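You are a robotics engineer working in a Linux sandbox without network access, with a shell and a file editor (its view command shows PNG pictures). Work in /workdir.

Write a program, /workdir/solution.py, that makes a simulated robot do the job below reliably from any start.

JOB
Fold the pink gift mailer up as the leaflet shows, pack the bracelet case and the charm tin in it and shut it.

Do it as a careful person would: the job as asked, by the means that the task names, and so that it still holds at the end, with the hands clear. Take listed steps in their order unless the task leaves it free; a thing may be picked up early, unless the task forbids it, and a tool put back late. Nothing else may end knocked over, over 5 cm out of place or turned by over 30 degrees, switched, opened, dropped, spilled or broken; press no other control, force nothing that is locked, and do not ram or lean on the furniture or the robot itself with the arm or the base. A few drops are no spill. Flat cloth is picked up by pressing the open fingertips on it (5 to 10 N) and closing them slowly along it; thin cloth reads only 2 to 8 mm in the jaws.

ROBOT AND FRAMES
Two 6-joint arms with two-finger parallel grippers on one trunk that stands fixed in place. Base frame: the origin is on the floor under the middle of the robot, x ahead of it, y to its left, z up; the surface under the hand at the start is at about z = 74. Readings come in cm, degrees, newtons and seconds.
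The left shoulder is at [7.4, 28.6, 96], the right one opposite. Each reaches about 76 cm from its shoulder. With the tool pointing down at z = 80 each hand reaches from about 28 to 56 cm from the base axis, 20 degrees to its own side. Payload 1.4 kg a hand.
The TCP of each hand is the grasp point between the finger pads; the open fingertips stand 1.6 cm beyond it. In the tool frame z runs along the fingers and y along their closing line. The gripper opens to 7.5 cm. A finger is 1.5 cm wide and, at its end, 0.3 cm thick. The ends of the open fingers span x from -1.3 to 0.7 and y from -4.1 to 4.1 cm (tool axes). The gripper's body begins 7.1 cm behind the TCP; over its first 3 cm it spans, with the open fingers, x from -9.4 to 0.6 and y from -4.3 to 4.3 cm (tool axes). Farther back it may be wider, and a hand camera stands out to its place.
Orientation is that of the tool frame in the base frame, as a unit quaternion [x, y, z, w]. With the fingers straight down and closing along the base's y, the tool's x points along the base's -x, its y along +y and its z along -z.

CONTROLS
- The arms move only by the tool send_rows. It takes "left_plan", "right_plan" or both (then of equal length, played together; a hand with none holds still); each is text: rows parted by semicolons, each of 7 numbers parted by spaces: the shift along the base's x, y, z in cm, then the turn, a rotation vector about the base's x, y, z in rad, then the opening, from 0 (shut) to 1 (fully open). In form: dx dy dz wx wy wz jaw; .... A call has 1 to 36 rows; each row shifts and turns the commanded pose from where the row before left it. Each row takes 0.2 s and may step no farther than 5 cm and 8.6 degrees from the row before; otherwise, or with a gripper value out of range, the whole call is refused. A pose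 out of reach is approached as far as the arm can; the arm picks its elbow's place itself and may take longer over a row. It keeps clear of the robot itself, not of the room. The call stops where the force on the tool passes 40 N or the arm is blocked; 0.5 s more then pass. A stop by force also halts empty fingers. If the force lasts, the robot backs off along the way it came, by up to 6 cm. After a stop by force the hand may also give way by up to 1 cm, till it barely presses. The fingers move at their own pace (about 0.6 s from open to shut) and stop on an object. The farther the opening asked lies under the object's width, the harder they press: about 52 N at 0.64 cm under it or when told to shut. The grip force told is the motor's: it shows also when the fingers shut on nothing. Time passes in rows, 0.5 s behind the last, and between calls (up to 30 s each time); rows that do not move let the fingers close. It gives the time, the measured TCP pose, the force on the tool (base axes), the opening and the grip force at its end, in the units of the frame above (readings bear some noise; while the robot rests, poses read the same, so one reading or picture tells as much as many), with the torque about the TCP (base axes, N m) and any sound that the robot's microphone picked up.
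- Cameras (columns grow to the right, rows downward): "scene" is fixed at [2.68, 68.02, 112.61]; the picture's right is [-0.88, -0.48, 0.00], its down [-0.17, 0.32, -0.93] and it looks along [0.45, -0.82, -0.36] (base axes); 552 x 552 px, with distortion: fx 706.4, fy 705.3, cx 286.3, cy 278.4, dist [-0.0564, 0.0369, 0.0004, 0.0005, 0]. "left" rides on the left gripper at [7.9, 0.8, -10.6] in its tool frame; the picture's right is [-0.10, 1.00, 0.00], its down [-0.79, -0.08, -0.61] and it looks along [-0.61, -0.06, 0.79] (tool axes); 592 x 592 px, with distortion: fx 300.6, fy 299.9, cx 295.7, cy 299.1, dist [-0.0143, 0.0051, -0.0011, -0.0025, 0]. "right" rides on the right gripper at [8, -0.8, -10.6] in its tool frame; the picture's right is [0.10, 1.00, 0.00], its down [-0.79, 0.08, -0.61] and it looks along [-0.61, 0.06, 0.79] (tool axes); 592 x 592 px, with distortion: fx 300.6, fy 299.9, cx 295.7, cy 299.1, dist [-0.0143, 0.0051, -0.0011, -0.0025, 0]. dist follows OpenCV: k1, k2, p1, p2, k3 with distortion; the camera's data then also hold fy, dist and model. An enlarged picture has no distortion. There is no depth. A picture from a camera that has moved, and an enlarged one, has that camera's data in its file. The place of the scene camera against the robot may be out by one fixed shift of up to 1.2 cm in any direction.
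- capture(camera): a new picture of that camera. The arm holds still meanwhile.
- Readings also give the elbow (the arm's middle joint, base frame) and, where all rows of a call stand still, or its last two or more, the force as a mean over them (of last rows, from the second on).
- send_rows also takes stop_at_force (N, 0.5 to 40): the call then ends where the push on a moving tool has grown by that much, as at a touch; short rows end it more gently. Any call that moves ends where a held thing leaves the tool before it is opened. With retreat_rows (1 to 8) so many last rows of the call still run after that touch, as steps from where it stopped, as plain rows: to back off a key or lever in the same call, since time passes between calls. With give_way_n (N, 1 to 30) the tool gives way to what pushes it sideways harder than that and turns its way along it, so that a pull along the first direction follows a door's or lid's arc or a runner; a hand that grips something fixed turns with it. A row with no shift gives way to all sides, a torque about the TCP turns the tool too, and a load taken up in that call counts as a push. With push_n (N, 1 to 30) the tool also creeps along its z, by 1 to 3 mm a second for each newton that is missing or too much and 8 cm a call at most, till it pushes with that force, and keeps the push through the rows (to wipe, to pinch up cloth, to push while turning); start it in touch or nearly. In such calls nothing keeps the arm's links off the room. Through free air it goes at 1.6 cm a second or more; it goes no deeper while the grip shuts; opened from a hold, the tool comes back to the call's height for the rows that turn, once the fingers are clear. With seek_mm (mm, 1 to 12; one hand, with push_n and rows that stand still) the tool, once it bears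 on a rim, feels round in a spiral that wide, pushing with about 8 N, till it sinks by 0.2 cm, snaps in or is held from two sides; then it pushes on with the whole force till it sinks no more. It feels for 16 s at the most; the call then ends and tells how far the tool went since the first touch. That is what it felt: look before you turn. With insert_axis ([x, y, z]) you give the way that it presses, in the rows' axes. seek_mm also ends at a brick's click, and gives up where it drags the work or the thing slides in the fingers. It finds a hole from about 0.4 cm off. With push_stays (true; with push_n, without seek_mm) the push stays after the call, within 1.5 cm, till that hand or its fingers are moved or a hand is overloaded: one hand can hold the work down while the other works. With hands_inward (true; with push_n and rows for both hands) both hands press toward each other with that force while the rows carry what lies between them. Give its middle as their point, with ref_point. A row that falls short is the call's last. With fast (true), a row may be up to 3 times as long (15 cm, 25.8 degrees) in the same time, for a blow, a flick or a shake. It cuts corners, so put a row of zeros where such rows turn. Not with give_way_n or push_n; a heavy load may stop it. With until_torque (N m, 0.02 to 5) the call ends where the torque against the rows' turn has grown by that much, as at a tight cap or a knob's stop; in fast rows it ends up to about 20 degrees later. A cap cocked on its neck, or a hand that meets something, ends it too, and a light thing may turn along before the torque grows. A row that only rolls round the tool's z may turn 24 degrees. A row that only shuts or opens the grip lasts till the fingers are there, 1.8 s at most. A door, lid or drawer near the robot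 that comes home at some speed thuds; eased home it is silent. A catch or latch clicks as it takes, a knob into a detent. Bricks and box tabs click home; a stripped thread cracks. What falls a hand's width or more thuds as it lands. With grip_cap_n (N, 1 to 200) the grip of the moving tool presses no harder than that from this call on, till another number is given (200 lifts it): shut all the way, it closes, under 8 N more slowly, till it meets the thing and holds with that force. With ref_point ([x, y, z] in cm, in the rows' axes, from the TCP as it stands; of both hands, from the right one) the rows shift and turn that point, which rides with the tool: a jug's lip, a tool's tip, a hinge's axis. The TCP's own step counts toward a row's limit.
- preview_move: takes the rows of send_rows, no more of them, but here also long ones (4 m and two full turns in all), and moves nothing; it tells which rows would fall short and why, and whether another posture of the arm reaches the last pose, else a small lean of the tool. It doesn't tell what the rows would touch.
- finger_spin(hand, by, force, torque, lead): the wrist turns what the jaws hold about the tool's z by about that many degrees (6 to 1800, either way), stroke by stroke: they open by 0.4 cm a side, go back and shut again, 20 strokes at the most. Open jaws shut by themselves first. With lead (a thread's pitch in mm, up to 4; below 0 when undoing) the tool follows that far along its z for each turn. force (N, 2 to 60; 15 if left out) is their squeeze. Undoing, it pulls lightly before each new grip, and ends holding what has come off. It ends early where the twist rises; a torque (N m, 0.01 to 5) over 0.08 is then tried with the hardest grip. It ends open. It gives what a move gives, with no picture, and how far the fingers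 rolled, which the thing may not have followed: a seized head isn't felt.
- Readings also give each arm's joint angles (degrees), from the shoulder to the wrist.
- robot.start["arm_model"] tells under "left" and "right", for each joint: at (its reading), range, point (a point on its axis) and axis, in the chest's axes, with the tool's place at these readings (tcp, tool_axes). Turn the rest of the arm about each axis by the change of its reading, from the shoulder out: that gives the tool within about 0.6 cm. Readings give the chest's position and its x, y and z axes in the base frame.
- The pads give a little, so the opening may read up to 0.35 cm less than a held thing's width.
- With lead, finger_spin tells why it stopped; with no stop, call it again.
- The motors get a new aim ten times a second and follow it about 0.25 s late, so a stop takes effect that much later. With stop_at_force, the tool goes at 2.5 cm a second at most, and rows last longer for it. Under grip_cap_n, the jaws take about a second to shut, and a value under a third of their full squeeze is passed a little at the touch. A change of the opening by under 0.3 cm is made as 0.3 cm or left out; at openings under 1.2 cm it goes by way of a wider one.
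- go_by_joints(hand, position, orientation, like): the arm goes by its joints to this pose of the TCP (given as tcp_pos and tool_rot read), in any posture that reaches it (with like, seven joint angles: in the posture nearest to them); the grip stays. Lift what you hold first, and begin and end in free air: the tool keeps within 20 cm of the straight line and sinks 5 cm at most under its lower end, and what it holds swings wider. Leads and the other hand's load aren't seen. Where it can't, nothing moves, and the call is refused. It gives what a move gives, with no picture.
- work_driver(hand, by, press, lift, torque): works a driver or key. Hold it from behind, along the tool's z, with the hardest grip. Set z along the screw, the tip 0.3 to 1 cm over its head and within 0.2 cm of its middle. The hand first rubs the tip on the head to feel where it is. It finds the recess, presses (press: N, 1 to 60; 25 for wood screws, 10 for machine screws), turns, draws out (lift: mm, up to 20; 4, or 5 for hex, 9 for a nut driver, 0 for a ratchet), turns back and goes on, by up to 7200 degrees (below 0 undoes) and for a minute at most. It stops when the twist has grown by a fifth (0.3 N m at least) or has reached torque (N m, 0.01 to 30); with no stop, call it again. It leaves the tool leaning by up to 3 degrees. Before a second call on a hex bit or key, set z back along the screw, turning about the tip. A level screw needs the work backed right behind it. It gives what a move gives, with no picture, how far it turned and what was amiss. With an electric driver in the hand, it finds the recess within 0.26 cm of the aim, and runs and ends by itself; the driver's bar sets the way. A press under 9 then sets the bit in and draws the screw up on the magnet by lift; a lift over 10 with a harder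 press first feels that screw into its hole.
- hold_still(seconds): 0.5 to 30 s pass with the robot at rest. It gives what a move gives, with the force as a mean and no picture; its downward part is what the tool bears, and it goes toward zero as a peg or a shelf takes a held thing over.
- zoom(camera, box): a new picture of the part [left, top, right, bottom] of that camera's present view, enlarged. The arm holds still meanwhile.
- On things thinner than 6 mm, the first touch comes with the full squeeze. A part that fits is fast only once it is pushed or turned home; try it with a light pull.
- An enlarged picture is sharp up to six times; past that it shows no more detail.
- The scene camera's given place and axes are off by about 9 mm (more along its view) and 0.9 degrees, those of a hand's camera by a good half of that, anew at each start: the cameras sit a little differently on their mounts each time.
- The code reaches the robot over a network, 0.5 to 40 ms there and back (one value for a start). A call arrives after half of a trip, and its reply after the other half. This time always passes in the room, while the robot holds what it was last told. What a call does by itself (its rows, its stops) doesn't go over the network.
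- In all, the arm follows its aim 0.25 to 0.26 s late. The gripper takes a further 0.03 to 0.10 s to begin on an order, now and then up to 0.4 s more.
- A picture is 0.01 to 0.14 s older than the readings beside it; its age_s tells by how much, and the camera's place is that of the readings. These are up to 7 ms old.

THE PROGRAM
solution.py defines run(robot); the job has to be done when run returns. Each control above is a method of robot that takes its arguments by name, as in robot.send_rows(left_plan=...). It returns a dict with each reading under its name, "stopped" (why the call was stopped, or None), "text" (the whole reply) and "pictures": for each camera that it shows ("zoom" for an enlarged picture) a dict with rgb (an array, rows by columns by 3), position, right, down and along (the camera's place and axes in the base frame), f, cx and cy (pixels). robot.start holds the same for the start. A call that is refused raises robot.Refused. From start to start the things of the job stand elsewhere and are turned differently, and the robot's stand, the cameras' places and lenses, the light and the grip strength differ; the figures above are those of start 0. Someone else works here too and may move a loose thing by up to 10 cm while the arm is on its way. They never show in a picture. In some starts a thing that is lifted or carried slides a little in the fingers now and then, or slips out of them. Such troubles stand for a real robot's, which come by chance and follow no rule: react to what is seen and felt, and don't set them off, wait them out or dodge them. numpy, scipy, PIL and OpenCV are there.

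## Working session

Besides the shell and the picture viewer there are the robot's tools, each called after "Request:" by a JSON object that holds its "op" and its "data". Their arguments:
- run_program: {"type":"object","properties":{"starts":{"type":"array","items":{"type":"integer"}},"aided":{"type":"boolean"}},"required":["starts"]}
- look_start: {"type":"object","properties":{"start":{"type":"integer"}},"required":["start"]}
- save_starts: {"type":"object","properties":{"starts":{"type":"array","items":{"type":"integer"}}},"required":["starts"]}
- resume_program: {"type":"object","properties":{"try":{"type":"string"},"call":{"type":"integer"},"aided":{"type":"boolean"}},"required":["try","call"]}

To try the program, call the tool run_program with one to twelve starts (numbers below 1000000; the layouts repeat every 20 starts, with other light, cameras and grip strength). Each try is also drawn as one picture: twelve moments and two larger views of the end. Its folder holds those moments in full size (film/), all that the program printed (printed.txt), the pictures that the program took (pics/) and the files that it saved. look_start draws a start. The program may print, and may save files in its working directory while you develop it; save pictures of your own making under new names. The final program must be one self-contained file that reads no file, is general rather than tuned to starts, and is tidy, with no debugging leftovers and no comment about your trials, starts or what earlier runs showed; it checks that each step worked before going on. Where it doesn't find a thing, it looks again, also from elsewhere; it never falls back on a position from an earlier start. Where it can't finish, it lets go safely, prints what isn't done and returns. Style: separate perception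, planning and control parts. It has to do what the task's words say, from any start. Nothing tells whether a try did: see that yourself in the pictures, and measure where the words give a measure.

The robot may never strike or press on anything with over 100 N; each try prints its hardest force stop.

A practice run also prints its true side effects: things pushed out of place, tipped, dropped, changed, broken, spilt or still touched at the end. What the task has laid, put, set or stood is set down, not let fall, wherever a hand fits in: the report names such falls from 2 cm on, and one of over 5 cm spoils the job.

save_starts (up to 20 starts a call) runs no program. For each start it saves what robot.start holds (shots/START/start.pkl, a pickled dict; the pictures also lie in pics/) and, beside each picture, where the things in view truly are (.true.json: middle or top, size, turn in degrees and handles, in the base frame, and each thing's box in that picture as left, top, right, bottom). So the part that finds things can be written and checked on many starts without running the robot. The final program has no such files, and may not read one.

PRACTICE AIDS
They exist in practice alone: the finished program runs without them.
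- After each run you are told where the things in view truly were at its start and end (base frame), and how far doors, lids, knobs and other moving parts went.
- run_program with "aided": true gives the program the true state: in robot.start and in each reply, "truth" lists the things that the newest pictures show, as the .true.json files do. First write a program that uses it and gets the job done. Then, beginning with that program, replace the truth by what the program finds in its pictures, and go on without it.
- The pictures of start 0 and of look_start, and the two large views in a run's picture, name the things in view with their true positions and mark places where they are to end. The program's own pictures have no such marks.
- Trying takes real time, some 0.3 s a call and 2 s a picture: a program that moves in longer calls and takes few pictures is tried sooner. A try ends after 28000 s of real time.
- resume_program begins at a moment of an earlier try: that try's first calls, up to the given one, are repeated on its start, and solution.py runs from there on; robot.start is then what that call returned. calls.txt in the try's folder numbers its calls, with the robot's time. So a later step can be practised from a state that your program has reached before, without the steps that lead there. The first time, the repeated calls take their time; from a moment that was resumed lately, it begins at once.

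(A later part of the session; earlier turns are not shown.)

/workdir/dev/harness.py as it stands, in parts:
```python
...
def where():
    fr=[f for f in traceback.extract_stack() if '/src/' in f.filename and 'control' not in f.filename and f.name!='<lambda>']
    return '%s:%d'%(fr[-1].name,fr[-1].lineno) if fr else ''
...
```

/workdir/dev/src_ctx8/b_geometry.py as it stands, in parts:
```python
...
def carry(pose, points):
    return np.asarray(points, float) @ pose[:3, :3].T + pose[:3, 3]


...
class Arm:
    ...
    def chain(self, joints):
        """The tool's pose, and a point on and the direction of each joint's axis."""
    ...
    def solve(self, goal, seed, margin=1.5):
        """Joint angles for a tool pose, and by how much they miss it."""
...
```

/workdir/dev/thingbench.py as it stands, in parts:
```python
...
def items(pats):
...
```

Request:
{"op": "run_program", "data": {"starts": [12], "aided": true}}

```text
start 12: the program ran to its end; ended at 14 s after 501 calls; force stops 0; side effects: none; picture: runs/060_start12/film.png
truly, at the start (base frame, cm): pink gift mailer middle [45.3, 4.5, 74.1], turned 160.0 degrees; bracelet case middle [61.5, -47.0, 74.9], turned 59.0 degrees; pink gift mailer inside top [45.2, 4.3, 74.3], turned 160.0 degrees; charm tin middle [42.8, 44.7, 74.8], turned 98.0 degrees; pink gift mailer right side middle [34.4, 8.4, 74.1], turned to -0.0 degrees (shut 90.0, open 0.0); pink gift mailer right front ear middle [37.9, 18.0, 74.1], turned to -0.0 degrees (shut 90.0, open 0.0); pink gift mailer right back ear middle [31.0, -1.3, 74.1], turned to 0.0 degrees (shut 90.0, open 0.0); pink gift mailer front wall middle [48.8, 14.4, 74.1], turned to -0.0 degrees (shut 90.0, open 0.0); pink gift mailer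 wall top middle [49.9, 17.4, 74.1], turned to -0.0 degrees (shut 90.0, open 0.0); pink gift mailer inner wall middle [50.9, 20.4, 74.1], turned to -0.0 degrees (shut 90.0, open 0.0); pink gift mailer back wall middle [41.8, -5.4, 74.1], turned to -0.0 degrees (shut 90.0, open 0.0); pink gift mailer lid flap middle [35.2, -23.8, 74.1], turned to 0.0 degrees (shut 90.0, open 0.0); pink gift mailer right lid wing middle [28.5, -11.7, 74.1], turned to 0.0 degrees (shut 90.0, open 0.0); pink gift mailer left side middle [56.1, 0.6, 74.1], turned to -0.0 degrees (shut 90.0, open 0.0); pink gift mailer left front ear middle [59.6, 10.3, 74.1], turned to -0.0 degrees (shut 90.0, open 0.0); pink gift mailer lid middle [38.4, -14.8, 74.1], turned to -0.0 degrees (shut 90.0, open 0.0)
truly, at the end (base frame, cm): pink gift mailer middle [45.3, 4.5, 74.1], turned 160.0 degrees; bracelet case middle [61.5, -47.0, 74.9], turned 59.0 degrees; pink gift mailer inside top [45.2, 4.3, 74.3], turned 160.0 degrees; charm tin middle [42.8, 44.7, 74.8], turned 98.0 degrees; pink gift mailer lid flap middle [35.2, -23.8, 74.1], turned to 0.0 degrees (shut 90.0, open 0.0); pink gift mailer right front ear middle [37.9, 18.0, 74.1], turned to -0.0 degrees (shut 90.0, open 0.0); pink gift mailer lid middle [38.4, -14.8, 74.1], turned to -0.0 degrees (shut 90.0, open 0.0); pink gift mailer right lid wing middle [28.5, -11.7, 74.1], turned to 0.0 degrees (shut 90.0, open 0.0); pink gift mailer left lid wing middle [48.1, -18.6, 74.1], turned to 0.0 degrees (shut 90.0, open 0.0); pink gift mailer inner wall middle [50.9, 20.4, 74.1], turned to -0.0 degrees (shut 90.0, open 0.0); pink gift mailer wall top middle [49.9, 17.4, 74.1], turned to -0.0 degrees (shut 90.0, open 0.0); pink gift mailer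 right side middle [34.4, 8.4, 74.1], turned to -0.0 degrees (shut 90.0, open 0.0); pink gift mailer front wall middle [48.8, 14.4, 74.1], turned to -0.0 degrees (shut 90.0, open 0.0); pink gift mailer back wall middle [41.8, -5.4, 74.1], turned to -0.0 degrees (shut 90.0, open 0.0); pink gift mailer right back ear middle [31.0, -1.3, 74.1], turned to 0.0 degrees (shut 90.0, open 0.0); pink gift mailer left back ear middle [52.7, -9.0, 74.1], turned to 0.0 degrees (shut 90.0, open 0.0)
truly, parts that move: pink gift mailer right side turns from 90 (shut) to 0 (open) degrees: -0 at the start, -0 to -0 on the way, -0 at the end; pink gift mailer right front ear turns from 90 (shut) to 0 (open) degrees: -0 at the start, -0 to -0 on the way, -0 at the end; pink gift mailer right back ear turns from 90 (shut) to 0 (open) degrees: 0 at the start, 0 to 0 on the way, 0 at the end; pink gift mailer front wall turns from 90 (shut) to 0 (open) degrees: -0 at the start, -0 to -0 on the way, -0 at the end; pink gift mailer wall top turns from 90 (shut) to 0 (open) degrees: -0 at the start, -0 to -0 on the way, -0 at the end; pink gift mailer inner wall turns from 90 (shut) to 0 (open) degrees: -0 at the start, -0 to -0 on the way, -0 at the end; pink gift mailer back wall turns from 90 (shut) to 0 (open) degrees: -0 at the start, -0 to -0 on the way, -0 at the end; pink gift mailer lid flap turns from 90 (shut) to 0 (open) degrees: 0 at the start, 0 to 0 on the way, 0 at the end
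left hand would fall short: row 15, 16, 17, 18, 19, 20, 21, 22, 23, 24, 25, 26, 27, 28, 29, 30, 31, 32, 33, 34, 35 (row 15: the arm would meet the robot's body; short by 0.4 cm and 0.0 degrees; no clear posture reaches the last pose from here)
every row is in reach
left hand would fall short: row 25, 26, 27, 28, 29, 30, 31, 32, 33, 34, 35 (row 25: the arm would meet the robot's body; short by 0.4 cm and 0.0 degrees; no clear posture reaches the last pose from here)
```

```bash
cd /workdir; cat > dev/fittrunk.py <<'EOF'
import sys; sys.path.insert(0,'/workdir/dev')
from harness import *
from scipy.optimize import least_squares
out,arms=pickle.load(open('/workdir/runs/060_start12/probe.pkl','rb')); D=[]
for n,(h,a,P,t) in enumerate(out):
    m=re.search(r'row (\d+): ([^;]*); short by ([\d.]+)',t)
    if not m or 'body' not in m.group(2) or int(m.group(1))<2: continue
    p=P[int(m.group(1))-1].copy(); p[0,3]+=min(float(m.group(3)),0.7); q,miss=arms[h].solve(P[0],arms[h].rest); q,miss=arms[h].solve(p,q,0)
    if miss<0.1: T,Q,_=arms[h].chain(q); D.append((h,a,T,Q,7.5*(n%4>=2)))
print(len(D))
def parts(T,Q,jaw):
    return dict(tip=carry(T,[(0,jaw/2,1.6),(0,-jaw/2,1.6)]),body=carry(T,[(x,y,z) for x in (-9.4,0.6) for y in (-4.3,4.3) for z in (-7.1,-10.1)]),cam=carry(T,[(9,0,-11.5)]),p3=Q[3:4],p4=Q[4:5],p5=Q[5:6],fore=(0.75*Q[3]+0.25*Q[2])[None])
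if __name__=='__main__':
  for h,a,T,Q,jaw in sorted(D,key=lambda d:-d[2][0,3])[::5]:
    pp=parts(T,Q,jaw); print(h[0],np.round(a).astype(int),'tcp%.1f'%T[0,3],' '.join('%s %.1f/%.0f'%(k,*v[v[:,0].argmin()][[0,2]]) for k,v in pp.items()))
EOF
python3 dev/fittrunk.py | head -60
```

```text
412
l [ 11   9 -16  48 182] tcp32.1 tip 33.3/83 body 23.5/90 cam 17.7/86 p3 20.1/105 p4 24.6/101 p5 25.2/96 fore 17.3/109
r [ -29    2   14   48 -168] tcp31.9 tip 33.1/76 body 23.2/83 cam 17.8/78 p3 17.3/97 p4 25.4/94 p5 25.3/89 fore 16.5/103
l [ 31   0  -2  38 140] tcp31.2 tip 31.9/75 body 25.3/85 cam 17.9/81 p3 24.8/98 p4 30.6/92 p5 28.8/88 fore 22.4/104
l [  2   0 -34  38 180] tcp30.6 tip 31.6/75 body 22.1/82 cam 17.6/80 p3 21.9/98 p4 25.1/93 p5 25.4/88 fore 20.0/103
r [ -25    0  -13   48 -120] tcp30.4 tip 31.0/75 body 25.9/79 cam 17.9/81 p3 26.9/95 p4 32.0/88 p5 29.7/85 fore 25.2/101
r [ -23    0  -31   25 -192] tcp30.2 tip 29.0/74 body 23.4/84 cam 18.5/83 p3 24.0/100 p4 30.2/94 p5 28.1/90 fore 21.1/105
l [ 35   0  27  25 143] tcp29.9 tip 29.0/73 body 24.3/83 cam 18.3/85 p3 26.8/99 p4 31.5/93 p5 29.2/89 fore 23.9/105
l [ 36   0   3  16 189] tcp29.4 tip 29.8/75 body 25.8/86 cam 17.6/85 p3 27.1/100 p4 32.8/94 p5 30.1/90 fore 23.8/106
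r [   6    0  -21   25 -125] tcp29.1 tip 29.5/75 body 24.8/83 cam 18.1/85 p3 27.2/98 p4 31.5/93 p5 30.0/88 fore 24.6/103
r [ -20    2   56   38 -187] tcp28.8 tip 29.8/76 body 19.6/83 cam 17.6/84 p3 18.5/98 p4 23.1/93 p5 22.8/89 fore 16.9/104
r [  10    5  113   38 -137] tcp28.2 tip 28.9/79 body 16.2/88 cam 27.0/87 p3 17.4/100 p4 19.9/97 p5 20.4/92 fore 15.9/105
l [ 36   0 -26  16 153] tcp28.0 tip 28.4/75 body 23.1/86 cam 17.4/85 p3 26.3/101 p4 31.4/94 p5 28.6/90 fore 23.0/106
r [   6    0   18   16 -122] tcp27.5 tip 26.5/75 body 24.1/86 cam 17.4/85 p3 28.1/100 p4 31.4/94 p5 29.7/90 fore 25.3/104
r [  -8    5   93   48 -152] tcp27.2 tip 25.5/77 body 15.8/87 cam 21.3/85 p3 13.4/98 p4 16.8/95 p5 17.8/90 fore 12.4/104
r [   5    2   48   25 -151] tcp26.9 tip 27.5/76 body 19.7/86 cam 17.4/84 p3 22.2/101 p4 25.0/96 p5 24.7/91 fore 20.0/105
l [  26    0 -113   16  113] tcp26.7 tip 23.4/74 body 17.8/87 cam 29.1/85 p3 21.9/100 p4 26.9/94 p5 23.4/89 fore 18.9/106
r [ -31   14  -23   25 -192] tcp26.4 tip 27.0/88 body 20.1/98 cam 14.2/96 p3 20.0/113 p4 26.7/108 p5 24.6/103 fore 13.9/115
r [ -17    5  109   10 -158] tcp25.9 tip 22.6/78 body 17.3/90 cam 26.9/92 p3 21.0/104 p4 24.6/98 p5 22.4/94 fore 17.9/109
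r [ -1   0 -18  48 -85] tcp25.5 tip 24.2/72 body 24.0/78 cam 17.9/86 p3 28.1/92 p4 33.9/87 p5 30.6/83 fore 26.7/98
l [ -5   9 -43  48 106] tcp25.3 tip 25.6/83 body 19.7/92 cam 17.1/86 p3 21.6/103 p4 26.6/101 p5 25.6/96 fore 18.9/108
l [ 21  14 -42  48 199] tcp25.1 tip 26.2/88 body 15.9/93 cam 11.7/94 p3 15.1/109 p4 17.9/103 p5 18.4/99 fore 12.3/112
r [  -4    9   66   48 -196] tcp24.7 tip 23.6/80 body 14.7/88 cam 13.2/91 p3 14.6/103 p4 15.4/95 p5 17.0/93 fore 13.4/107
l [ 27   9 -24  16 182] tcp24.4 tip 24.8/83 body 19.4/94 cam 13.3/93 p3 21.8/109 p4 27.3/103 p5 24.6/98 fore 16.5/112
r [ -21    5   13   25 -153] tcp24.1 tip 23.8/79 body 18.8/90 cam 11.8/87 p3 18.9/104 p4 25.2/99 p5 23.2/94 fore 14.7/108
l [ 12   2 -95  10 122] tcp23.9 tip 24.1/76 body 17.9/88 cam 23.7/88 p3 21.2/102 p4 24.5/95 p5 22.3/91 fore 18.7/107
l [ 22   0 -97   0 114] tcp23.8 tip 23.8/74 body 18.4/86 cam 24.9/88 p3 23.2/100 p4 26.4/93 p5 23.2/89 fore 20.6/106
r [ -10    2   84   38 -108] tcp23.7 tip 20.3/76 body 17.5/84 cam 21.1/81 p3 17.6/99 p4 23.2/95 p5 21.4/90 fore 15.6/105
r [ -25    5  -23   38 -118] tcp23.6 tip 23.0/77 body 18.9/86 cam 12.1/89 p3 22.3/101 p4 26.5/94 p5 23.9/91 fore 19.2/106
l [ 15   0 -44  38  87] tcp23.5 tip 23.4/75 body 20.3/83 cam 17.3/81 p3 26.0/98 p4 31.0/91 p5 27.1/88 fore 23.5/104
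r [ -7   0  96   0 -44] tcp23.4 tip 19.7/74 body 18.2/86 cam 24.3/88 p3 22.9/100 p4 25.0/93 p5 23.0/89 fore 20.7/105
r [ -27    5   95   16 -114] tcp23.2 tip 23.4/79 body 16.9/92 cam 22.7/89 p3 19.7/105 p4 24.7/98 p5 21.3/94 fore 15.0/109
r [ -14    0   57   48 -103] tcp23.1 tip 23.4/75 body 17.4/83 cam 16.8/77 p3 18.8/96 p4 25.6/92 p5 23.0/88 fore 17.9/103
r [ -32    0   87    0 -183] tcp22.7 tip 19.0/74 body 18.4/86 cam 22.3/88 p3 22.9/100 p4 26.8/93 p5 22.9/89 fore 19.9/106
l [ 16   5 -83   0  72] tcp22.6 tip 18.9/79 body 18.3/91 cam 21.6/92 p3 23.1/105 p4 25.8/97 p5 23.1/94 fore 20.0/109
l [ -7   0 -67   0 124] tcp22.5 tip 19.0/74 body 18.3/86 cam 19.0/88 p3 24.1/100 p4 25.7/93 p5 24.1/89 fore 21.9/103
l [ -2   5 -42  16 169] tcp22.4 tip 20.4/79 body 16.4/90 cam 12.8/89 p3 20.5/105 p4 22.6/98 p5 22.0/94 fore 18.4/108
l [ 30   2 -45  10 190] tcp22.2 tip 19.9/75 body 17.1/87 cam 14.0/88 p3 21.3/102 p4 26.2/95 p5 23.1/91 fore 17.8/107
l [ 37   0 -58   0 190] tcp22.1 tip 22.1/75 body 18.1/86 cam 17.3/88 p3 24.4/100 p4 28.3/93 p5 24.4/89 fore 21.3/106
l [  8   0 -56  10 107] tcp22.0 tip 22.1/75 body 17.6/86 cam 16.4/86 p3 22.8/101 p4 26.0/94 p5 23.8/90 fore 20.5/105
l [ 43   2 -67  16  72] tcp21.9 tip 18.3/77 body 18.3/85 cam 19.3/87 p3 26.5/102 p4 28.3/94 p5 24.8/91 fore 23.2/107
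l [ 31   5 -48  16 111] tcp21.8 tip 22.0/79 body 17.2/91 cam 14.8/89 p3 22.6/105 p4 27.0/98 p5 23.4/94 fore 18.0/109
r [-23   5  77  25 -77] tcp21.8 tip 18.0/80 body 18.1/87 cam 20.7/87 p3 24.5/105 p4 28.3/97 p5 24.0/94 fore 20.1/109
r [ -18   14  -52   48 -163] tcp21.6 tip 20.9/85 body 12.0/93 cam 8.9/94 p3 7.6/107 p4 14.2/104 p5 14.5/99 fore 2.4/106
r [ -42    9   75   10 -159] tcp21.5 tip 21.7/83 body 15.6/94 cam 17.4/95 p3 19.2/109 p4 23.2/102 p5 20.5/98 fore 14.5/112
r [  2   5  52   0 -59] tcp21.4 tip 18.4/79 body 17.6/91 cam 15.9/92 p3 24.1/105 p4 25.9/97 p5 24.1/94 fore 21.6/108
r [ -16   14   57   38 -129] tcp21.3 tip 18.9/88 body 13.6/97 cam 13.2/93 p3 13.2/111 p4 19.1/108 p5 18.0/102 fore 8.4/112
r [ -5   5  65  10 -38] tcp21.3 tip 21.1/79 body 18.2/88 cam 19.0/92 p3 25.5/105 p4 27.8/97 p5 25.0/94 fore 22.5/108
r [ -37    0   30   48 -102] tcp21.2 tip 19.4/77 body 16.8/85 cam 12.0/79 p3 24.9/95 p4 24.4/87 p5 22.8/87 fore 23.0/101
l [   7    5 -111   38   50] tcp21.0 tip 20.4/79 body 17.8/92 cam 27.7/84 p3 26.6/103 p4 29.6/96 p5 25.2/93 fore 23.2/108
l [ 33   9 -78   0 180] tcp20.9 tip 17.3/83 body 16.6/95 cam 19.1/96 p3 21.8/109 p4 25.8/101 p5 21.8/98 fore 16.4/112
l [ -6   5 -16  25 153] tcp20.8 tip 21.4/79 body 15.2/90 cam 8.6/87 p3 17.6/104 p4 19.7/99 p5 19.7/94 fore 15.9/108
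r [ -1   5  82  38 -35] tcp20.7 tip 16.8/81 body 20.6/88 cam 24.5/87 p3 30.6/102 p4 32.8/94 p5 28.4/92 fore 27.3/106
r [-12   9  84  10 -33] tcp20.6 tip 20.4/83 body 17.4/92 cam 21.4/95 p3 23.6/109 p4 26.1/101 p5 23.0/98 fore 20.2/112
r [  2   9  67  38 -44] tcp20.6 tip 19.9/83 body 20.1/92 cam 21.6/91 p3 29.6/106 p4 32.4/99 p5 28.4/96 fore 26.2/109
r [-34   9  66  38 -61] tcp20.4 tip 16.8/85 body 18.7/92 cam 19.7/90 p3 31.0/105 p4 30.4/97 p5 26.4/96 fore 26.6/109
r [ -4   9  67  16 -29] tcp20.3 tip 20.0/83 body 18.0/93 cam 19.5/95 p3 26.2/108 p4 28.4/101 p5 25.2/97 fore 23.0/111
l [28  0 39 10 60] tcp20.1 tip 20.0/74 body 17.6/83 cam 14.2/89 p3 25.8/99 p4 28.8/91 p5 24.6/88 fore 22.9/105
r [-11   0 -41  10 -34] tcp20.0 tip 19.8/74 body 17.8/83 cam 15.0/89 p3 26.1/99 p4 28.9/91 p5 25.2/88 fore 23.4/104
l [ 21   2  32   0 154] tcp20.0 tip 20.0/76 body 17.3/88 cam 12.4/89 p3 23.8/102 p4 27.4/94 p5 23.8/91 fore 20.4/107Exception ignored on flushing sys.stdout:
BrokenPipeError: [Errno 32] Broken pipe
```

```bash
cd /workdir; cat > /tmp/ft.py <<'EOF'
import sys; sys.path.insert(0,'/workdir/dev')
from fittrunk import *
def gap(x,T,jaw):
    X0,Z0,rt,rb,rc,cx,cz,bx=x
    P=carry(T,[(0,jaw/2,1.6),(0,-jaw/2,1.6)]+[(a,y,z) for a in (bx,-1) for y in (-3,3) for z in (-7.1,)]+[(cx,0,cz)])
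    r=np.r_[[rt]*2,[rb]*4,rc]
    return (np.hypot(np.maximum(P[:,0]-X0,0),np.maximum(P[:,2]-Z0,0))-r).min()
sel=[d for d in D if abs(d[1][0])<38]
for jawmode in (0,1,2):
    J=lambda j:(j,7.5,0)[jawmode]
    f=lambda x:np.array([gap(x,T,J(j)) for h,a,T,Q,j in sel])
    r=least_squares(f,[14,84,3,4,3.5,9,-11.5,-8],loss='soft_l1',f_scale=0.3,bounds=([13.9,70,0,0,0,5,-15,-10],[14.1,95,9,9,9,12,-8,-4])); e=f(r.x); print(jawmode,r.x.round(1),np.percentile(e,[1,5,25,50,75,95,99]).round(1))
    if jawmode==0: 
        for d,v in zip(sel,e):
            if v>1.2: print('   ',d[0],np.round(d[1]),round(d[2][0,3],1),round(v,1))
print([(round(abs(d[1][0])),round(d[2][0,3])) for d in D if abs(d[1][0])>=38][:30])
EOF
python3 /tmp/ft.py
```

```text
412
0 [ 14.1  86.6   3.    5.6   2.1  10.1 -13.   -8. ] [-2.  -1.4 -0.3  0.   0.3  2.   3.9]
    right [  2.   9.  67.  38. -44.] 20.6 2.8
    left [ 33.   5. -86.  38.  24.] 20.7 2.7
    left [ 38.  14.  26.   0. 170.] 19.1 2.2
    left [   7.    5. -111.   38.   50.] 21.0 1.2
    right [ -16.   14.   57.   38. -129.] 21.3 1.9
    right [-12.   9.  84.  10. -33.] 20.6 1.7
    left [ 32.   9. -17.  16. 183.] 22.9 2.8
    right [ -24.   14.   13.   16. -167.] 23.8 6.4
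    left [ 35.  14. -89.  48. 175.] 26.4 1.5
    left [ 27.   5.  -6.   0. 155.] 21.9 3.0
    right [ -28.   14.  -58.   25. -179.] 20.4 3.0
    right [ -4.   9.  67.  16. -29.] 20.3 2.4
    right [ -20.    9.  -17.   48. -103.] 22.6 2.0
    right [ -31.   14.  -23.   25. -192.] 26.4 7.5
    right [ -33.   14.  -17.    0. -125.] 20.7 3.8
    left [24.  5.  1. 16. 31.] 18.9 1.3
    right [ -25.    5.  -23.   38. -118.] 23.6 1.3
    right [-12.   5. -22.  38. -23.] 19.2 1.2
    right [-25.   9.  -0.  16. -60.] 20.9 3.6
    right [ -31.    9.  -23.   25. -139.] 25.5 4.1
    right [-12.   5.  97.  38. -31.] 20.6 2.2
    left [ 29.  14. -59.  10. 121.] 18.4 1.7
    right [-24.   9.  20.  16. -63.] 20.2 1.8
    left [ 21.  14. -42.  48. 199.] 25.1 2.2
    left [  25.   14. -105.   16.  122.] 19.3 2.7
    right [-27.  14. -37.  25. -81.] 18.4 1.4
    right [ -27.   14.   33.   10. -188.] 21.1 4.5
    left [ 27.   9. -24.  16. 182.] 24.4 3.7
    left [ 34.   2. -87.  38.  21.] 20.1 2.1
1 [ 14.1  85.9   2.8   5.6   2.4   9.9 -12.7  -8.1] [-2.2 -1.3 -0.3  0.   0.2  1.   3.8]
2 [ 14.1  88.5   3.8   5.5   0.4  12.  -13.5  -8.2] [-2.2 -1.4 -0.4  0.   0.3  1.6  3.2]
[(38, 26), (44, 22), (45, 14), (48, 15), (44, 17), (42, 18), (38, 19), (45, 17), (46, 14), (44, 21), (42, 23), (44, 15), (43, 22), (49, 18), (39, 18), (44, 22), (42, 21), (52, 18), (42, 21), (49, 21), (43, 26), (42, 22), (50, 22), (42, 24), (40, 21), (39, 15), (38, 18), (52, 16), (40, 21), (38, 20)]
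```

```bash
cd /workdir; cat > /tmp/ft.py <<'EOF'
import sys; sys.path.insert(0,'/workdir/dev')
from fittrunk import *
HP=np.array([(0,4,1.6),(0,-4,1.6),(9,0,-11.5)]+[(x,y,-7.1) for x in (-9.4,0.6) for y in (-4.3,4.3)])
for hi in (18.4,16.5,15):
    e=np.array([min((lambda P:(P[:,0]-np.where(P[:,2]<91,18.4,hi)).min())(carry(T,HP)),Q[3:,0].min()-17) for h,a,T,Q,j in D])
    print(hi,np.percentile(e,[1,5,25,50,75,95,99]).round(1),(e>0).sum())
    for d,v in zip(D,e):
        if v>0 and hi==16.5: print('   ',d[0],np.round(d[1]),round(d[2][0,3],1),round(v,1))
EOF
python3 /tmp/ft.py
```

```text
412
18.4 [-13.5 -10.3  -6.3  -2.4  -0.9  -0.1   0.1] 10
16.5 [-12.2  -9.9  -5.1  -2.1  -0.9  -0.1   0.1] 10
    right [ -30.    2.  -40.   38. -183.] 30.9 0.1
    right [   2.    0.   69.   48. -181.] 29.2 0.1
    left [ -7.   0.  53.  38. 144.] 29.7 0.2
    left [ 40.   0.  52.  16. 178.] 27.1 0.2
    right [ -23.    0.  -31.   25. -192.] 30.2 0.1
    left [  9.   0.  47.  38. 160.] 30.7 0.2
    right [   1.    0.  -58.   48. -155.] 30.7 0.1
    left [  12.    0. -114.   25.   44.] 23.4 0.1
    left [ 43.   5.  50.  38. 186.] 30.1 0.2
    right [-12.   0.  97.  10. -42.] 22.8 0.0
15 [-11.8  -9.6  -4.6  -1.9  -0.8  -0.1   0.1] 10
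```

```bash
cd /workdir; sed -n '1,/^class Room/p' src/c_perception.py
```

```text
# =============================================================================
# Perception
# =============================================================================

class Picture:
    """A hand camera's picture with its lens and the arm's readings."""

    def __init__(self, data, hand, joints, tool, opening):
        self.rgb = data["rgb"]
        self.hand, self.joints, self.tool, self.opening = hand, joints, tool, opening
        self.focal = vec(data["f"], data.get("fy", data["f"]))
        self.centre = vec(data["cx"], data["cy"])
        self.dist = np.array(data.get("dist", np.zeros(5)), float)
        self.pose = frame(square_up(np.array([data["right"], data["down"], data["along"]]).T),
                          data["position"])
        self.size = vec(self.rgb.shape[1], self.rgb.shape[0])

    def project(self, pose, points):
        local = carry(invert(pose), points)
        flat = local[..., :2] / np.maximum(local[..., 2:], 0.5)
        x, y = np.clip(flat[..., 0], -2, 2), np.clip(flat[..., 1], -2, 2)
        k1, k2, p1, p2, k3 = self.dist
        r = x * x + y * y
        gain = 1 + r * (k1 + r * (k2 + r * k3))
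        bent = np.stack([x * gain + 2 * p1 * x * y + p2 * (r + 2 * x * x),
                         y * gain + p1 * (r + 2 * y * y) + 2 * p2 * x * y], -1)
        return np.where(local[..., 2:] > 0.5, bent * self.focal + self.centre, -1e4)

    def on_plane(self, pose, pixels, height):
        """Where the rays through pixels meet a level plane."""
        lens = np.array([[self.focal[0], 0, self.centre[0]], [0, self.focal[1], self.centre[1]], [0, 0, 1]])
        flat = cv2.undistortPoints(np.array(pixels, float).reshape(-1, 1, 2), lens, self.dist)[:, 0]
        rays = np.c_[flat, np.ones(len(flat))] @ pose[:3, :3].T
        return pose[:3, 3] + rays * ((height - pose[2, 3]) / np.minimum(rays[:, 2:], -1e-3))

    def inside(self, pixels, border=0):
        return ((pixels >= border) & (pixels <= self.size - 1 - border)).all(-1)

    @cached_property
    def contrast(self):
        return Contrast(self)

    def gripper_mask(self):
        """True where the hand's own fingers and body may hide the view."""
        mask, mount = np.zeros(self.rgb.shape[:2], np.uint8), invert(self.tool) @ self.pose
        for s in (1, -1):
            hull = self.project(mount, FINGER_HULL * (1, s, 1) + (0, s * self.opening / 2, 0))
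            cv2.fillConvexPoly(mask, cv2.convexHull(hull.astype(np.int32)), 1)
        mask[int(0.7 * len(mask)):] = 1
        return cv2.dilate(mask, np.ones((15, 15))) > 0

    def top_view(self, pose, image, grid, fill=0.0):
        """An image of this picture's size, read off at a grid of places."""
        pixels = self.project(pose, grid).astype(np.float32)
        return cv2.remap(image.astype(np.float32), pixels[..., 0], pixels[..., 1], cv2.INTER_LINEAR,
                         borderValue=(fill,) * 4)


def sample(image, pixels):
    return map_coordinates(image, [pixels[..., 1], pixels[..., 0]], order=1, mode="nearest")


def level_grid(centre, half, cell, height):
    """Places on a level square; rows go along x and columns along y."""
    steps = cell * np.arange(-round(half / cell), round(half / cell) + 1)
    x, y = np.meshgrid(centre[0] + steps, centre[1] + steps, indexing="ij")
    return np.dstack([x, y, np.full(x.shape, height)])


def channels(rgb, blur=1.0):
    return cv2.split(cv2.GaussianBlur(rgb.astype(np.float32), (0, 0), blur))


def card_or_wood(rgb):
    """1 where a picture shows pink, -1 where it shows wood colours, 0 elsewhere."""
    r, g, b = channels(rgb)
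    pink = (r - g > 0.08 * r + 8) & (b - g > -0.03 * r)
    wood = (r - b > 0.15 * r + 8) & (g - b > 0.07 * r + 2)
    return pink.astype(np.float32) - wood


FINGER_HULL = np.array([(0.75, -0.1, 1.7), (-0.5, -0.1, 1.7), (0.75, 0.4, 1.7), (-0.5, 0.4, 1.7),
                        (0.8, 3.4, -7.1), (0.8, -0.1, -7.1), (-9.4, 3.4, -7.1), (-9.4, -0.1, -7.1)])
FINGER_MARK = vec(0.6, 0.1, 1.37)


def find_fingertip(picture, near):
    """The pixel of the dark fingertip that reaches up to about this pixel."""
    scale = picture.focal[0] / 300
    corner = np.maximum(near - scale * vec(36, 32), 0).astype(int)
    end = (near + scale * vec(36, 48)).astype(int)
    grey = picture.rgb[corner[1]:end[1], corner[0]:end[0]].max(2).astype(np.float32)
    grey = cv2.GaussianBlur(grey, (0, 0), 0.4 * scale)
    dark, light = np.percentile(grey[-int(10 * scale):], 15), np.percentile(grey[:int(14 * scale)], 30)
    count, labels, stats, _ = cv2.connectedComponentsWithStats((grey < (dark + light) / 2).astype(np.uint8))
    rooted = [i for i in range(1, count) if stats[i, 1] + stats[i, 3] == len(grey) and stats[i, 1] > 0]
    if not rooted or light - dark < 35:
        return None
    rows, columns = np.nonzero(labels == max(rooted, key=lambda i: stats[i, 4]))
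    top = rows < rows.min() + 5 * scale
    if np.ptp(columns[top]) > 14 * scale:
        return None
    return corner + vec(columns[top].mean(), rows[top].mean())


# ---- How the mailer looks ------------------------------------------------------

NAMES = list(PANELS)
MAP_CELL, MAP_CORNER = 0.05, vec(-19, -37)


def draw_panel_map():
    """The flat blank as a raster of panel numbers, -1 beside it."""
    raster = np.zeros((1240, 760), np.uint8)
    for number, panel in enumerate(PANELS.values()):
        rings = [np.round((ring - MAP_CORNER) / MAP_CELL).astype(np.int32) for ring in [panel.outline] + panel.holes]
        cv2.fillPoly(raster, rings, number + 1)
    return raster.astype(int) - 1


PANEL_MAP = draw_panel_map()


def panel_at(points):
    cells = np.clip(np.round((points[..., :2] - MAP_CORNER) / MAP_CELL), 0, vec(*PANEL_MAP.shape[::-1]) - 1).astype(int)
    return PANEL_MAP[cells[..., 1], cells[..., 0]]


def surface_points(frames, spacing):
    """Points all over the panels."""
    spots = level_grid((0, -6), 30, spacing, 0.0).reshape(-1, 3)
    number = panel_at(spots)
    return np.vstack([carry(frames[name], spots[number == k]) for k, name in enumerate(NAMES)])


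def edge_samples(spacing=0.4):
    """Points along each panel's outline: panel, neighbouring panel, place and outward normal."""
    found = []
    for number, panel in enumerate(PANELS.values()):
        for ring in [panel.outline] + panel.holes:
            for a, b in zip(ring, np.roll(ring, -1, 0)):
                along = unit(vec(*(b - a), 0))
                for s in np.arange(0.3, np.linalg.norm(b - a) - 0.25, spacing):
                    found.append((number, vec(*a, 0) + along * s, np.cross(along, EZ)))
    numbers, points, normals = map(np.array, zip(*found))
    return numbers, panel_at(points + 0.08 * normals), points, normals


EDGE_PANEL, EDGE_NEIGHBOUR, EDGE_POINT, EDGE_NORMAL = edge_samples()
RIDES_ON = {hinge: np.array([hinge in hinge_chain(name) for name in NAMES]) for hinge in HINGES}


def first_hit(frames, eye, points):
    """How far beyond each point the ray from the eye first meets card (below zero: before it)."""
    rays, nearest = unit(points - eye), np.full(len(points), np.inf)
    for number, name in enumerate(NAMES):
        start, local = carry(invert(frames[name]), eye), rays @ frames[name][:3, :3]
        for face in (CARD / 2, -CARD / 2):
            way = (face - start[2]) / np.where(np.abs(local[:, 2]) < 1e-6, 1e-6, local[:, 2])
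            met = (way > 0) & (panel_at(start + way[:, None] * local) == number)
            nearest[met] = np.minimum(nearest, way)[met]
    return nearest - np.linalg.norm(points - eye, axis=1)


class Outline:
    """The edges of the mailer that a camera sees: against the table (open) or against more card."""

    def __init__(self, picture, camera, frames, wanted=None):
        chosen = np.ones(len(EDGE_PANEL), bool) if wanted is None else wanted[EDGE_PANEL]
        poses = np.array([frames[name] for name in NAMES])
        panel, neighbour = EDGE_PANEL[chosen], EDGE_NEIGHBOUR[chosen]
        rotation, eye = poses[panel, :3, :3], camera[:3, 3]
        points = np.einsum("nij,nj->ni", rotation, EDGE_POINT[chosen]) + poses[panel, :3, 3]
        out, face = np.einsum("nij,nj->ni", rotation, EDGE_NORMAL[chosen]), rotation[:, :, 2]
        across = unit(np.cross(np.cross(face, out), points - eye))
        across *= np.sign((across * out).sum(1))[:, None]
        points = points + CARD / 2 * face * np.sign((across * face).sum(1))[:, None]
        behind = first_hit(frames, eye, points + 0.25 * across)
        folded = (face * poses[neighbour, :3, 2]).sum(1) < 0.8
        pixels = picture.project(camera, points)
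        keep = (((neighbour < 0) | folded) & (behind > np.where(neighbour < 0, -0.1, 0.8))
                & (first_hit(frames, eye, points - 0.05 * across) > -0.7)
                & (points[:, 2] > TABLE - 0.1) & picture.inside(pixels, 4))
        along = unit(picture.project(camera, points + 0.05 * np.cross(face, out)) - pixels)
        normals = along[:, ::-1] * (1, -1)
        normals *= np.sign(((picture.project(camera, points + 0.05 * across) - pixels) * normals).sum(1))[:, None]
        self.panel, self.points, self.open = panel[keep], points[keep], np.isinf(behind[keep])
        self.pixels, self.normals = pixels[keep], normals[keep]


class Contrast:
    """Measures how strongly a picture changes across edges."""

    def __init__(self, picture):
        r, g, b = channels(picture.rgb, 0.7)
        self.pink, self.shade = r + b - 2 * g, 100 * np.log(r + 2 * g + b + 60)
        self.pink_in_any_light = 600 * np.clip(self.pink / (r + g + b + 30), 0, 0.18)
        self.colour = card_or_wood(picture.rgb)
        foreign = cv2.morphologyEx((self.colour == 0).astype(np.uint8), cv2.MORPH_OPEN, np.ones((6, 6)))
        self.hidden = (picture.gripper_mask() | (cv2.dilate(foreign, np.ones((7, 7))) > 0)).astype(np.float32)

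    def across(self, outline, reach):
        """For each edge point: offsets along its normal, and the contrast at each."""
        steps = np.arange(-reach - 0.5, reach + 0.6, 0.5)
        places = outline.pixels[:, None] + steps[None, :, None] * outline.normals[:, None]
        pink, shade = sample(self.pink_in_any_light if reach > 4 else self.pink, places), sample(self.shade, places)
        contrast = np.where(outline.open[:, None], pink[:, :-2] - pink[:, 2:], 2.5 * np.abs(shade[:, :-2] - shade[:, 2:]))
        return steps[1:-1], contrast * (sample(self.hidden, places[:, 1:-1]) < 0.5)

    def nearest(self, outline, reach):
        """For each edge point: the offset of the strongest edge within reach, and whether there is one."""
        steps, contrast = self.across(outline, reach)
        best = np.clip(contrast.argmax(1), 1, len(steps) - 2)
        a, b, c = (contrast[np.arange(len(best)), best + k] for k in (-1, 0, 1))
        offset = steps[best] + 0.5 * np.clip(0.5 * (a - c) / (a - 2 * b + c - 1e-6), -1, 1)
        return offset, (b > 12) & (b >= np.maximum(a, c)) & (np.minimum(a, c) > 0)


def search_mailer(views, angles, centre, reach, yaws, cell=0.5):
    """The place and yaw at which the mailer best covers the pink in (picture, camera) views."""
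    spots = level_grid((0, -6), 30, 1.5, 0.0).reshape(-1, 3)
    card = surface_points(panel_frames(np.eye(4), angles), 1.5)
    distance = np.linalg.norm(spots[:, None, :2] - card[None, :, :2], axis=2).min(1)
    points = np.vstack([card, spots[(distance > 1.4) & (distance < 4)]])
    signs = np.where(np.arange(len(points)) < len(card), 1, -1)
    levels, size, margin = np.round(points[:, 2] / 1.5) * 1.5, 2 * round(reach / cell) + 1, 42
    colours = [card_or_wood(picture.rgb) * ~picture.gripper_mask() for picture, _ in views]
    maps = {level: sum(picture.top_view(camera, colour, level_grid(centre, reach + margin, cell, TABLE + level))
                       for (picture, camera), colour in zip(views, colours)) for level in set(levels)}
    best = (-np.inf,)
    for yaw in yaws:
        cells = np.round((points @ turn(EZ, yaw).T + margin) / cell).astype(int)
        score = sum(sign * maps[level][i:i + size, k:k + size] for sign, level, (i, k, _) in zip(signs, levels, cells))
        i, k = np.unravel_index(score.argmax(), score.shape)
        best = max(best, (score[i, k], centre[0] + cell * (i - size // 2), centre[1] + cell * (k - size // 2), yaw))
    return best[1:]


# ---- The table and the loose things ----------------------------------------------

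class Room:
```

```bash
cd /workdir; ls; wc -l src/*; cat src/a_head.py src/b_geometry.py
```

```text
dev
pics
runs
shots
solution.py
src
start0
   24 src/a_head.py
  185 src/b_geometry.py
  575 src/c_perception.py
  250 src/d_control.py
  505 src/e_planning.py
  233 src/f_packing.py
  215 src/g_job.py
 1987 total
"""Fold a roll-end gift mailer with two arms, pack two things in it and shut it.

Parts: geometry (mailer and arm models), perception (one estimate of the arms'
errors and the mailer's state, fed by pictures), control (moves in true
coordinates) and planning (the folding steps).  Units: cm and degrees.
"""
import re
from collections import Counter
from contextlib import contextmanager, suppress
from functools import cached_property

import cv2
import numpy as np
from scipy.ndimage import map_coordinates
from scipy.spatial.transform import Rotation

HANDS = ("left", "right")
TABLE = 74.0
EX, EY, EZ = np.eye(3)


class Trouble(Exception):
    """A step cannot be carried out or did not work."""


# =============================================================================
# Geometry
# =============================================================================

def vec(*values):
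    return np.array(values, float)


def unit(v):
    return v / (np.linalg.norm(v, axis=-1, keepdims=True) + 1e-12)


def turn(axis, degrees):
    """Rotation matrix about a unit axis."""
    return cv2.Rodrigues(np.asarray(axis, float) * np.radians(degrees))[0]


def turn_vector(rotation):
    """Rotation vector of a matrix, in radians."""
    return Rotation.from_matrix(rotation).as_rotvec()


def sin(degrees):
    return np.sin(np.radians(degrees))


def cos(degrees):
    return np.cos(np.radians(degrees))


def wrap(degrees, period=360.0):
    return (degrees + period / 2) % period - period / 2


def frame(rotation=None, position=(0, 0, 0)):
    out = np.eye(4)
    if rotation is not None:
        out[:3, :3] = rotation
    out[:3, 3] = position
    return out


def small_frame(shift, degrees, about=np.zeros(3)):
    """A shift and a turn (rotation vector in degrees) about a point."""
    rotation = turn(degrees, 1.0)
    return frame(rotation, about + shift - rotation @ about)


def invert(pose):
    return frame(pose[:3, :3].T, -pose[:3, :3].T @ pose[:3, 3])


def carry(pose, points):
    return np.asarray(points, float) @ pose[:3, :3].T + pose[:3, 3]


def square_up(matrix):
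    u, _, vt = np.linalg.svd(matrix)
    return u @ vt


# ---- The mailer --------------------------------------------------------------
# Mailer axes: origin in the middle of the floor panel's thickness, x toward the
# far side wall, y toward the front wall, z up.  Outlines are those of the flat blank.

CARD = 0.3
SIDE_X, END_Y, WALL, EAR_Y = 8.65, 7.65, 5.72, 7.33
ROLL_Y, INNER_Y, INNER_END = 13.35, 14.02, 19.49
LID_Y, FLAP_Y, FLAP_END, WING_X = -13.37, -27.67, -32.45, 8.2


def both_halves(half):
    return half + [(-x, y) for x, y in reversed(half)]


class Panel:
    def __init__(self, parent, pivot, axis, outline, holes=()):
        self.parent = parent
        self.pivot = vec(*pivot, 0)
        self.axis = np.asarray(axis, float)
        points = np.array(outline, np.float32)
        self.outline = points if cv2.contourArea(points, True) > 0 else points[::-1].copy()
        self.holes = [np.array(h, np.float32) for h in holes]


def make_panels():
    slot = [(3.05, 6.73), (3.05, 7.16), (6.65, 7.16), (6.65, 6.73)]
    panels = {
        "floor": Panel(None, (0, 0), EX, both_halves([(SIDE_X, -END_Y), (SIDE_X, END_Y)]),
                       [slot, [(-x, y) for x, y in reversed(slot)]]),
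        "front": Panel("floor", (0, END_Y), EX, both_halves([(8.75, END_Y), (8.75, ROLL_Y)])),
        "roll": Panel("front", (0, ROLL_Y), EX, both_halves([(8.45, ROLL_Y), (8.45, INNER_Y)])),
        "inner": Panel("roll", (0, INNER_Y), EX, both_halves(
            [(8.45, INNER_Y), (8.2, INNER_END), (6.55, INNER_END), (6.45, 19.79),
             (3.15, 19.79), (3.05, INNER_END)])),
        "back": Panel("floor", (0, -END_Y), -EX, both_halves([(SIDE_X, LID_Y), (SIDE_X, -END_Y)])),
        "lid": Panel("back", (0, LID_Y), -EX, both_halves([(WING_X, FLAP_Y), (WING_X, LID_Y)])),
        "flap": Panel("lid", (0, FLAP_Y), -EX, both_halves([(6.57, FLAP_END), (7.68, FLAP_Y)])),
    }
    ear = [(8.97, EAR_Y), (14.2, EAR_Y), (14.2, 11.3), (13.1, 13.25), (8.97, 13.25)]
    wing = [(WING_X, -26.93), (13.1, -24.97), (13.1, -19.25), (12.2, -17.45), (11.2, -15.95),
            (10.2, -14.8), (9.2, -14.12), (WING_X, -13.9)]
    for name, s in (("far", 1), ("near", -1)):
        side = [(SIDE_X, -EAR_Y), (14.38, -EAR_Y), (14.38, EAR_Y), (SIDE_X, EAR_Y)]
        panels[name + " side"] = Panel("floor", (s * SIDE_X, 0), -s * EY, [(s * x, y) for x, y in side])
        for end, e in (("front", 1), ("back", -1)):
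            panels[f"{name} {end} ear"] = Panel(name + " side", (0, e * EAR_Y), e * EX,
                                                [(s * x, e * y) for x, y in ear])
        panels[name + " wing"] = Panel("lid", (s * WING_X, 0), -s * EY, [(s * x, y) for x, y in wing])
    return panels


PANELS = make_panels()
HINGES = [name for name in PANELS if name != "floor"]
SIDES = {1: "far", -1: "near"}


def hinge_chain(name):
    """The hinges between the floor and a panel."""
    return [] if name == "floor" else hinge_chain(PANELS[name].parent) + [name]


def panel_frames(floor, angles):
    """For each panel, the pose that takes flat-blank points to their folded place."""
    frames = {"floor": floor}
    for name in HINGES:
        panel = PANELS[name]
        frames[name] = frames[panel.parent] @ small_frame(0.0, panel.axis * angles[name], panel.pivot)
    return frames


# ---- The arms ----------------------------------------------------------------

JOINTS = [0, 1, 3, 4, 5, 6]
FINGERS_DOWN = np.diag([-1.0, 1.0, -1.0])
TIP = vec(0.15, 0, 1.6)


class Arm:
    """Kinematics of one arm as its motors read it."""

    def __init__(self, model, chest):
        self.rest = np.array(model["at"], float)[JOINTS]
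        self.limits = np.array(model["range"], float)[JOINTS]
        self.points = np.array(model["point"], float)[JOINTS] + chest
        self.axes = unit(np.array(model["axis"], float)[JOINTS])
        self.tool = frame(square_up(np.array(model["tool_axes"]).T), np.array(model["tcp"]) + chest)

    def chain(self, joints):
        """The tool's pose, and a point on and the direction of each joint's axis."""
        pose, points, axes = np.eye(4), [], []
        for point, axis, change in zip(self.points, self.axes, joints - self.rest):
            points.append(carry(pose, point))
            axes.append(pose[:3, :3] @ axis)
            pose = pose @ small_frame(0.0, axis * change, point)
        return pose @ self.tool, np.array(points), np.array(axes)

    def solve(self, goal, seed, margin=1.5):
        """Joint angles for a tool pose, and by how much they miss it."""
        joints = np.array(seed, float)
        for _ in range(40):
            pose, points, axes = self.chain(joints)
            miss = np.r_[goal[:3, 3] - pose[:3, 3], 15 * turn_vector(goal[:3, :3] @ pose[:3, :3].T)]
            if np.linalg.norm(miss) < 0.01:
                break
            jacobian = np.vstack([np.cross(axes, pose[:3, 3] - points).T, 15 * axes.T])
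            step = np.degrees(jacobian.T @ np.linalg.solve(jacobian @ jacobian.T + 0.5 * np.eye(6), miss))
            step *= min(1.0, 25 / np.abs(step).max())
            moved = np.clip(joints + step, self.limits[:, 0] + margin, self.limits[:, 1] - margin)
            if np.abs(moved - joints).max() < 0.002:
                break
            joints = moved
        return joints, np.linalg.norm(miss)

    def gravity(self, joints):
        """Rough torque of the links' weight on each joint, N m."""
        pose, points, axes = self.chain(joints)
        centres = [(points[1] + points[2]) / 2, (points[2] + points[3]) / 2, points[4],
                   0.7 * points[5] + 0.3 * pose[:3, 3]]
        torque = np.zeros(6)
        for centre, mass, last in zip(centres, (1.5, 1.0, 0.7, 0.9), (2, 3, 4, 6)):
            torque[:last] += (np.cross(centre - points[:last], -0.0981 * mass * EZ) * axes[:last]).sum(1)
        return torque
```

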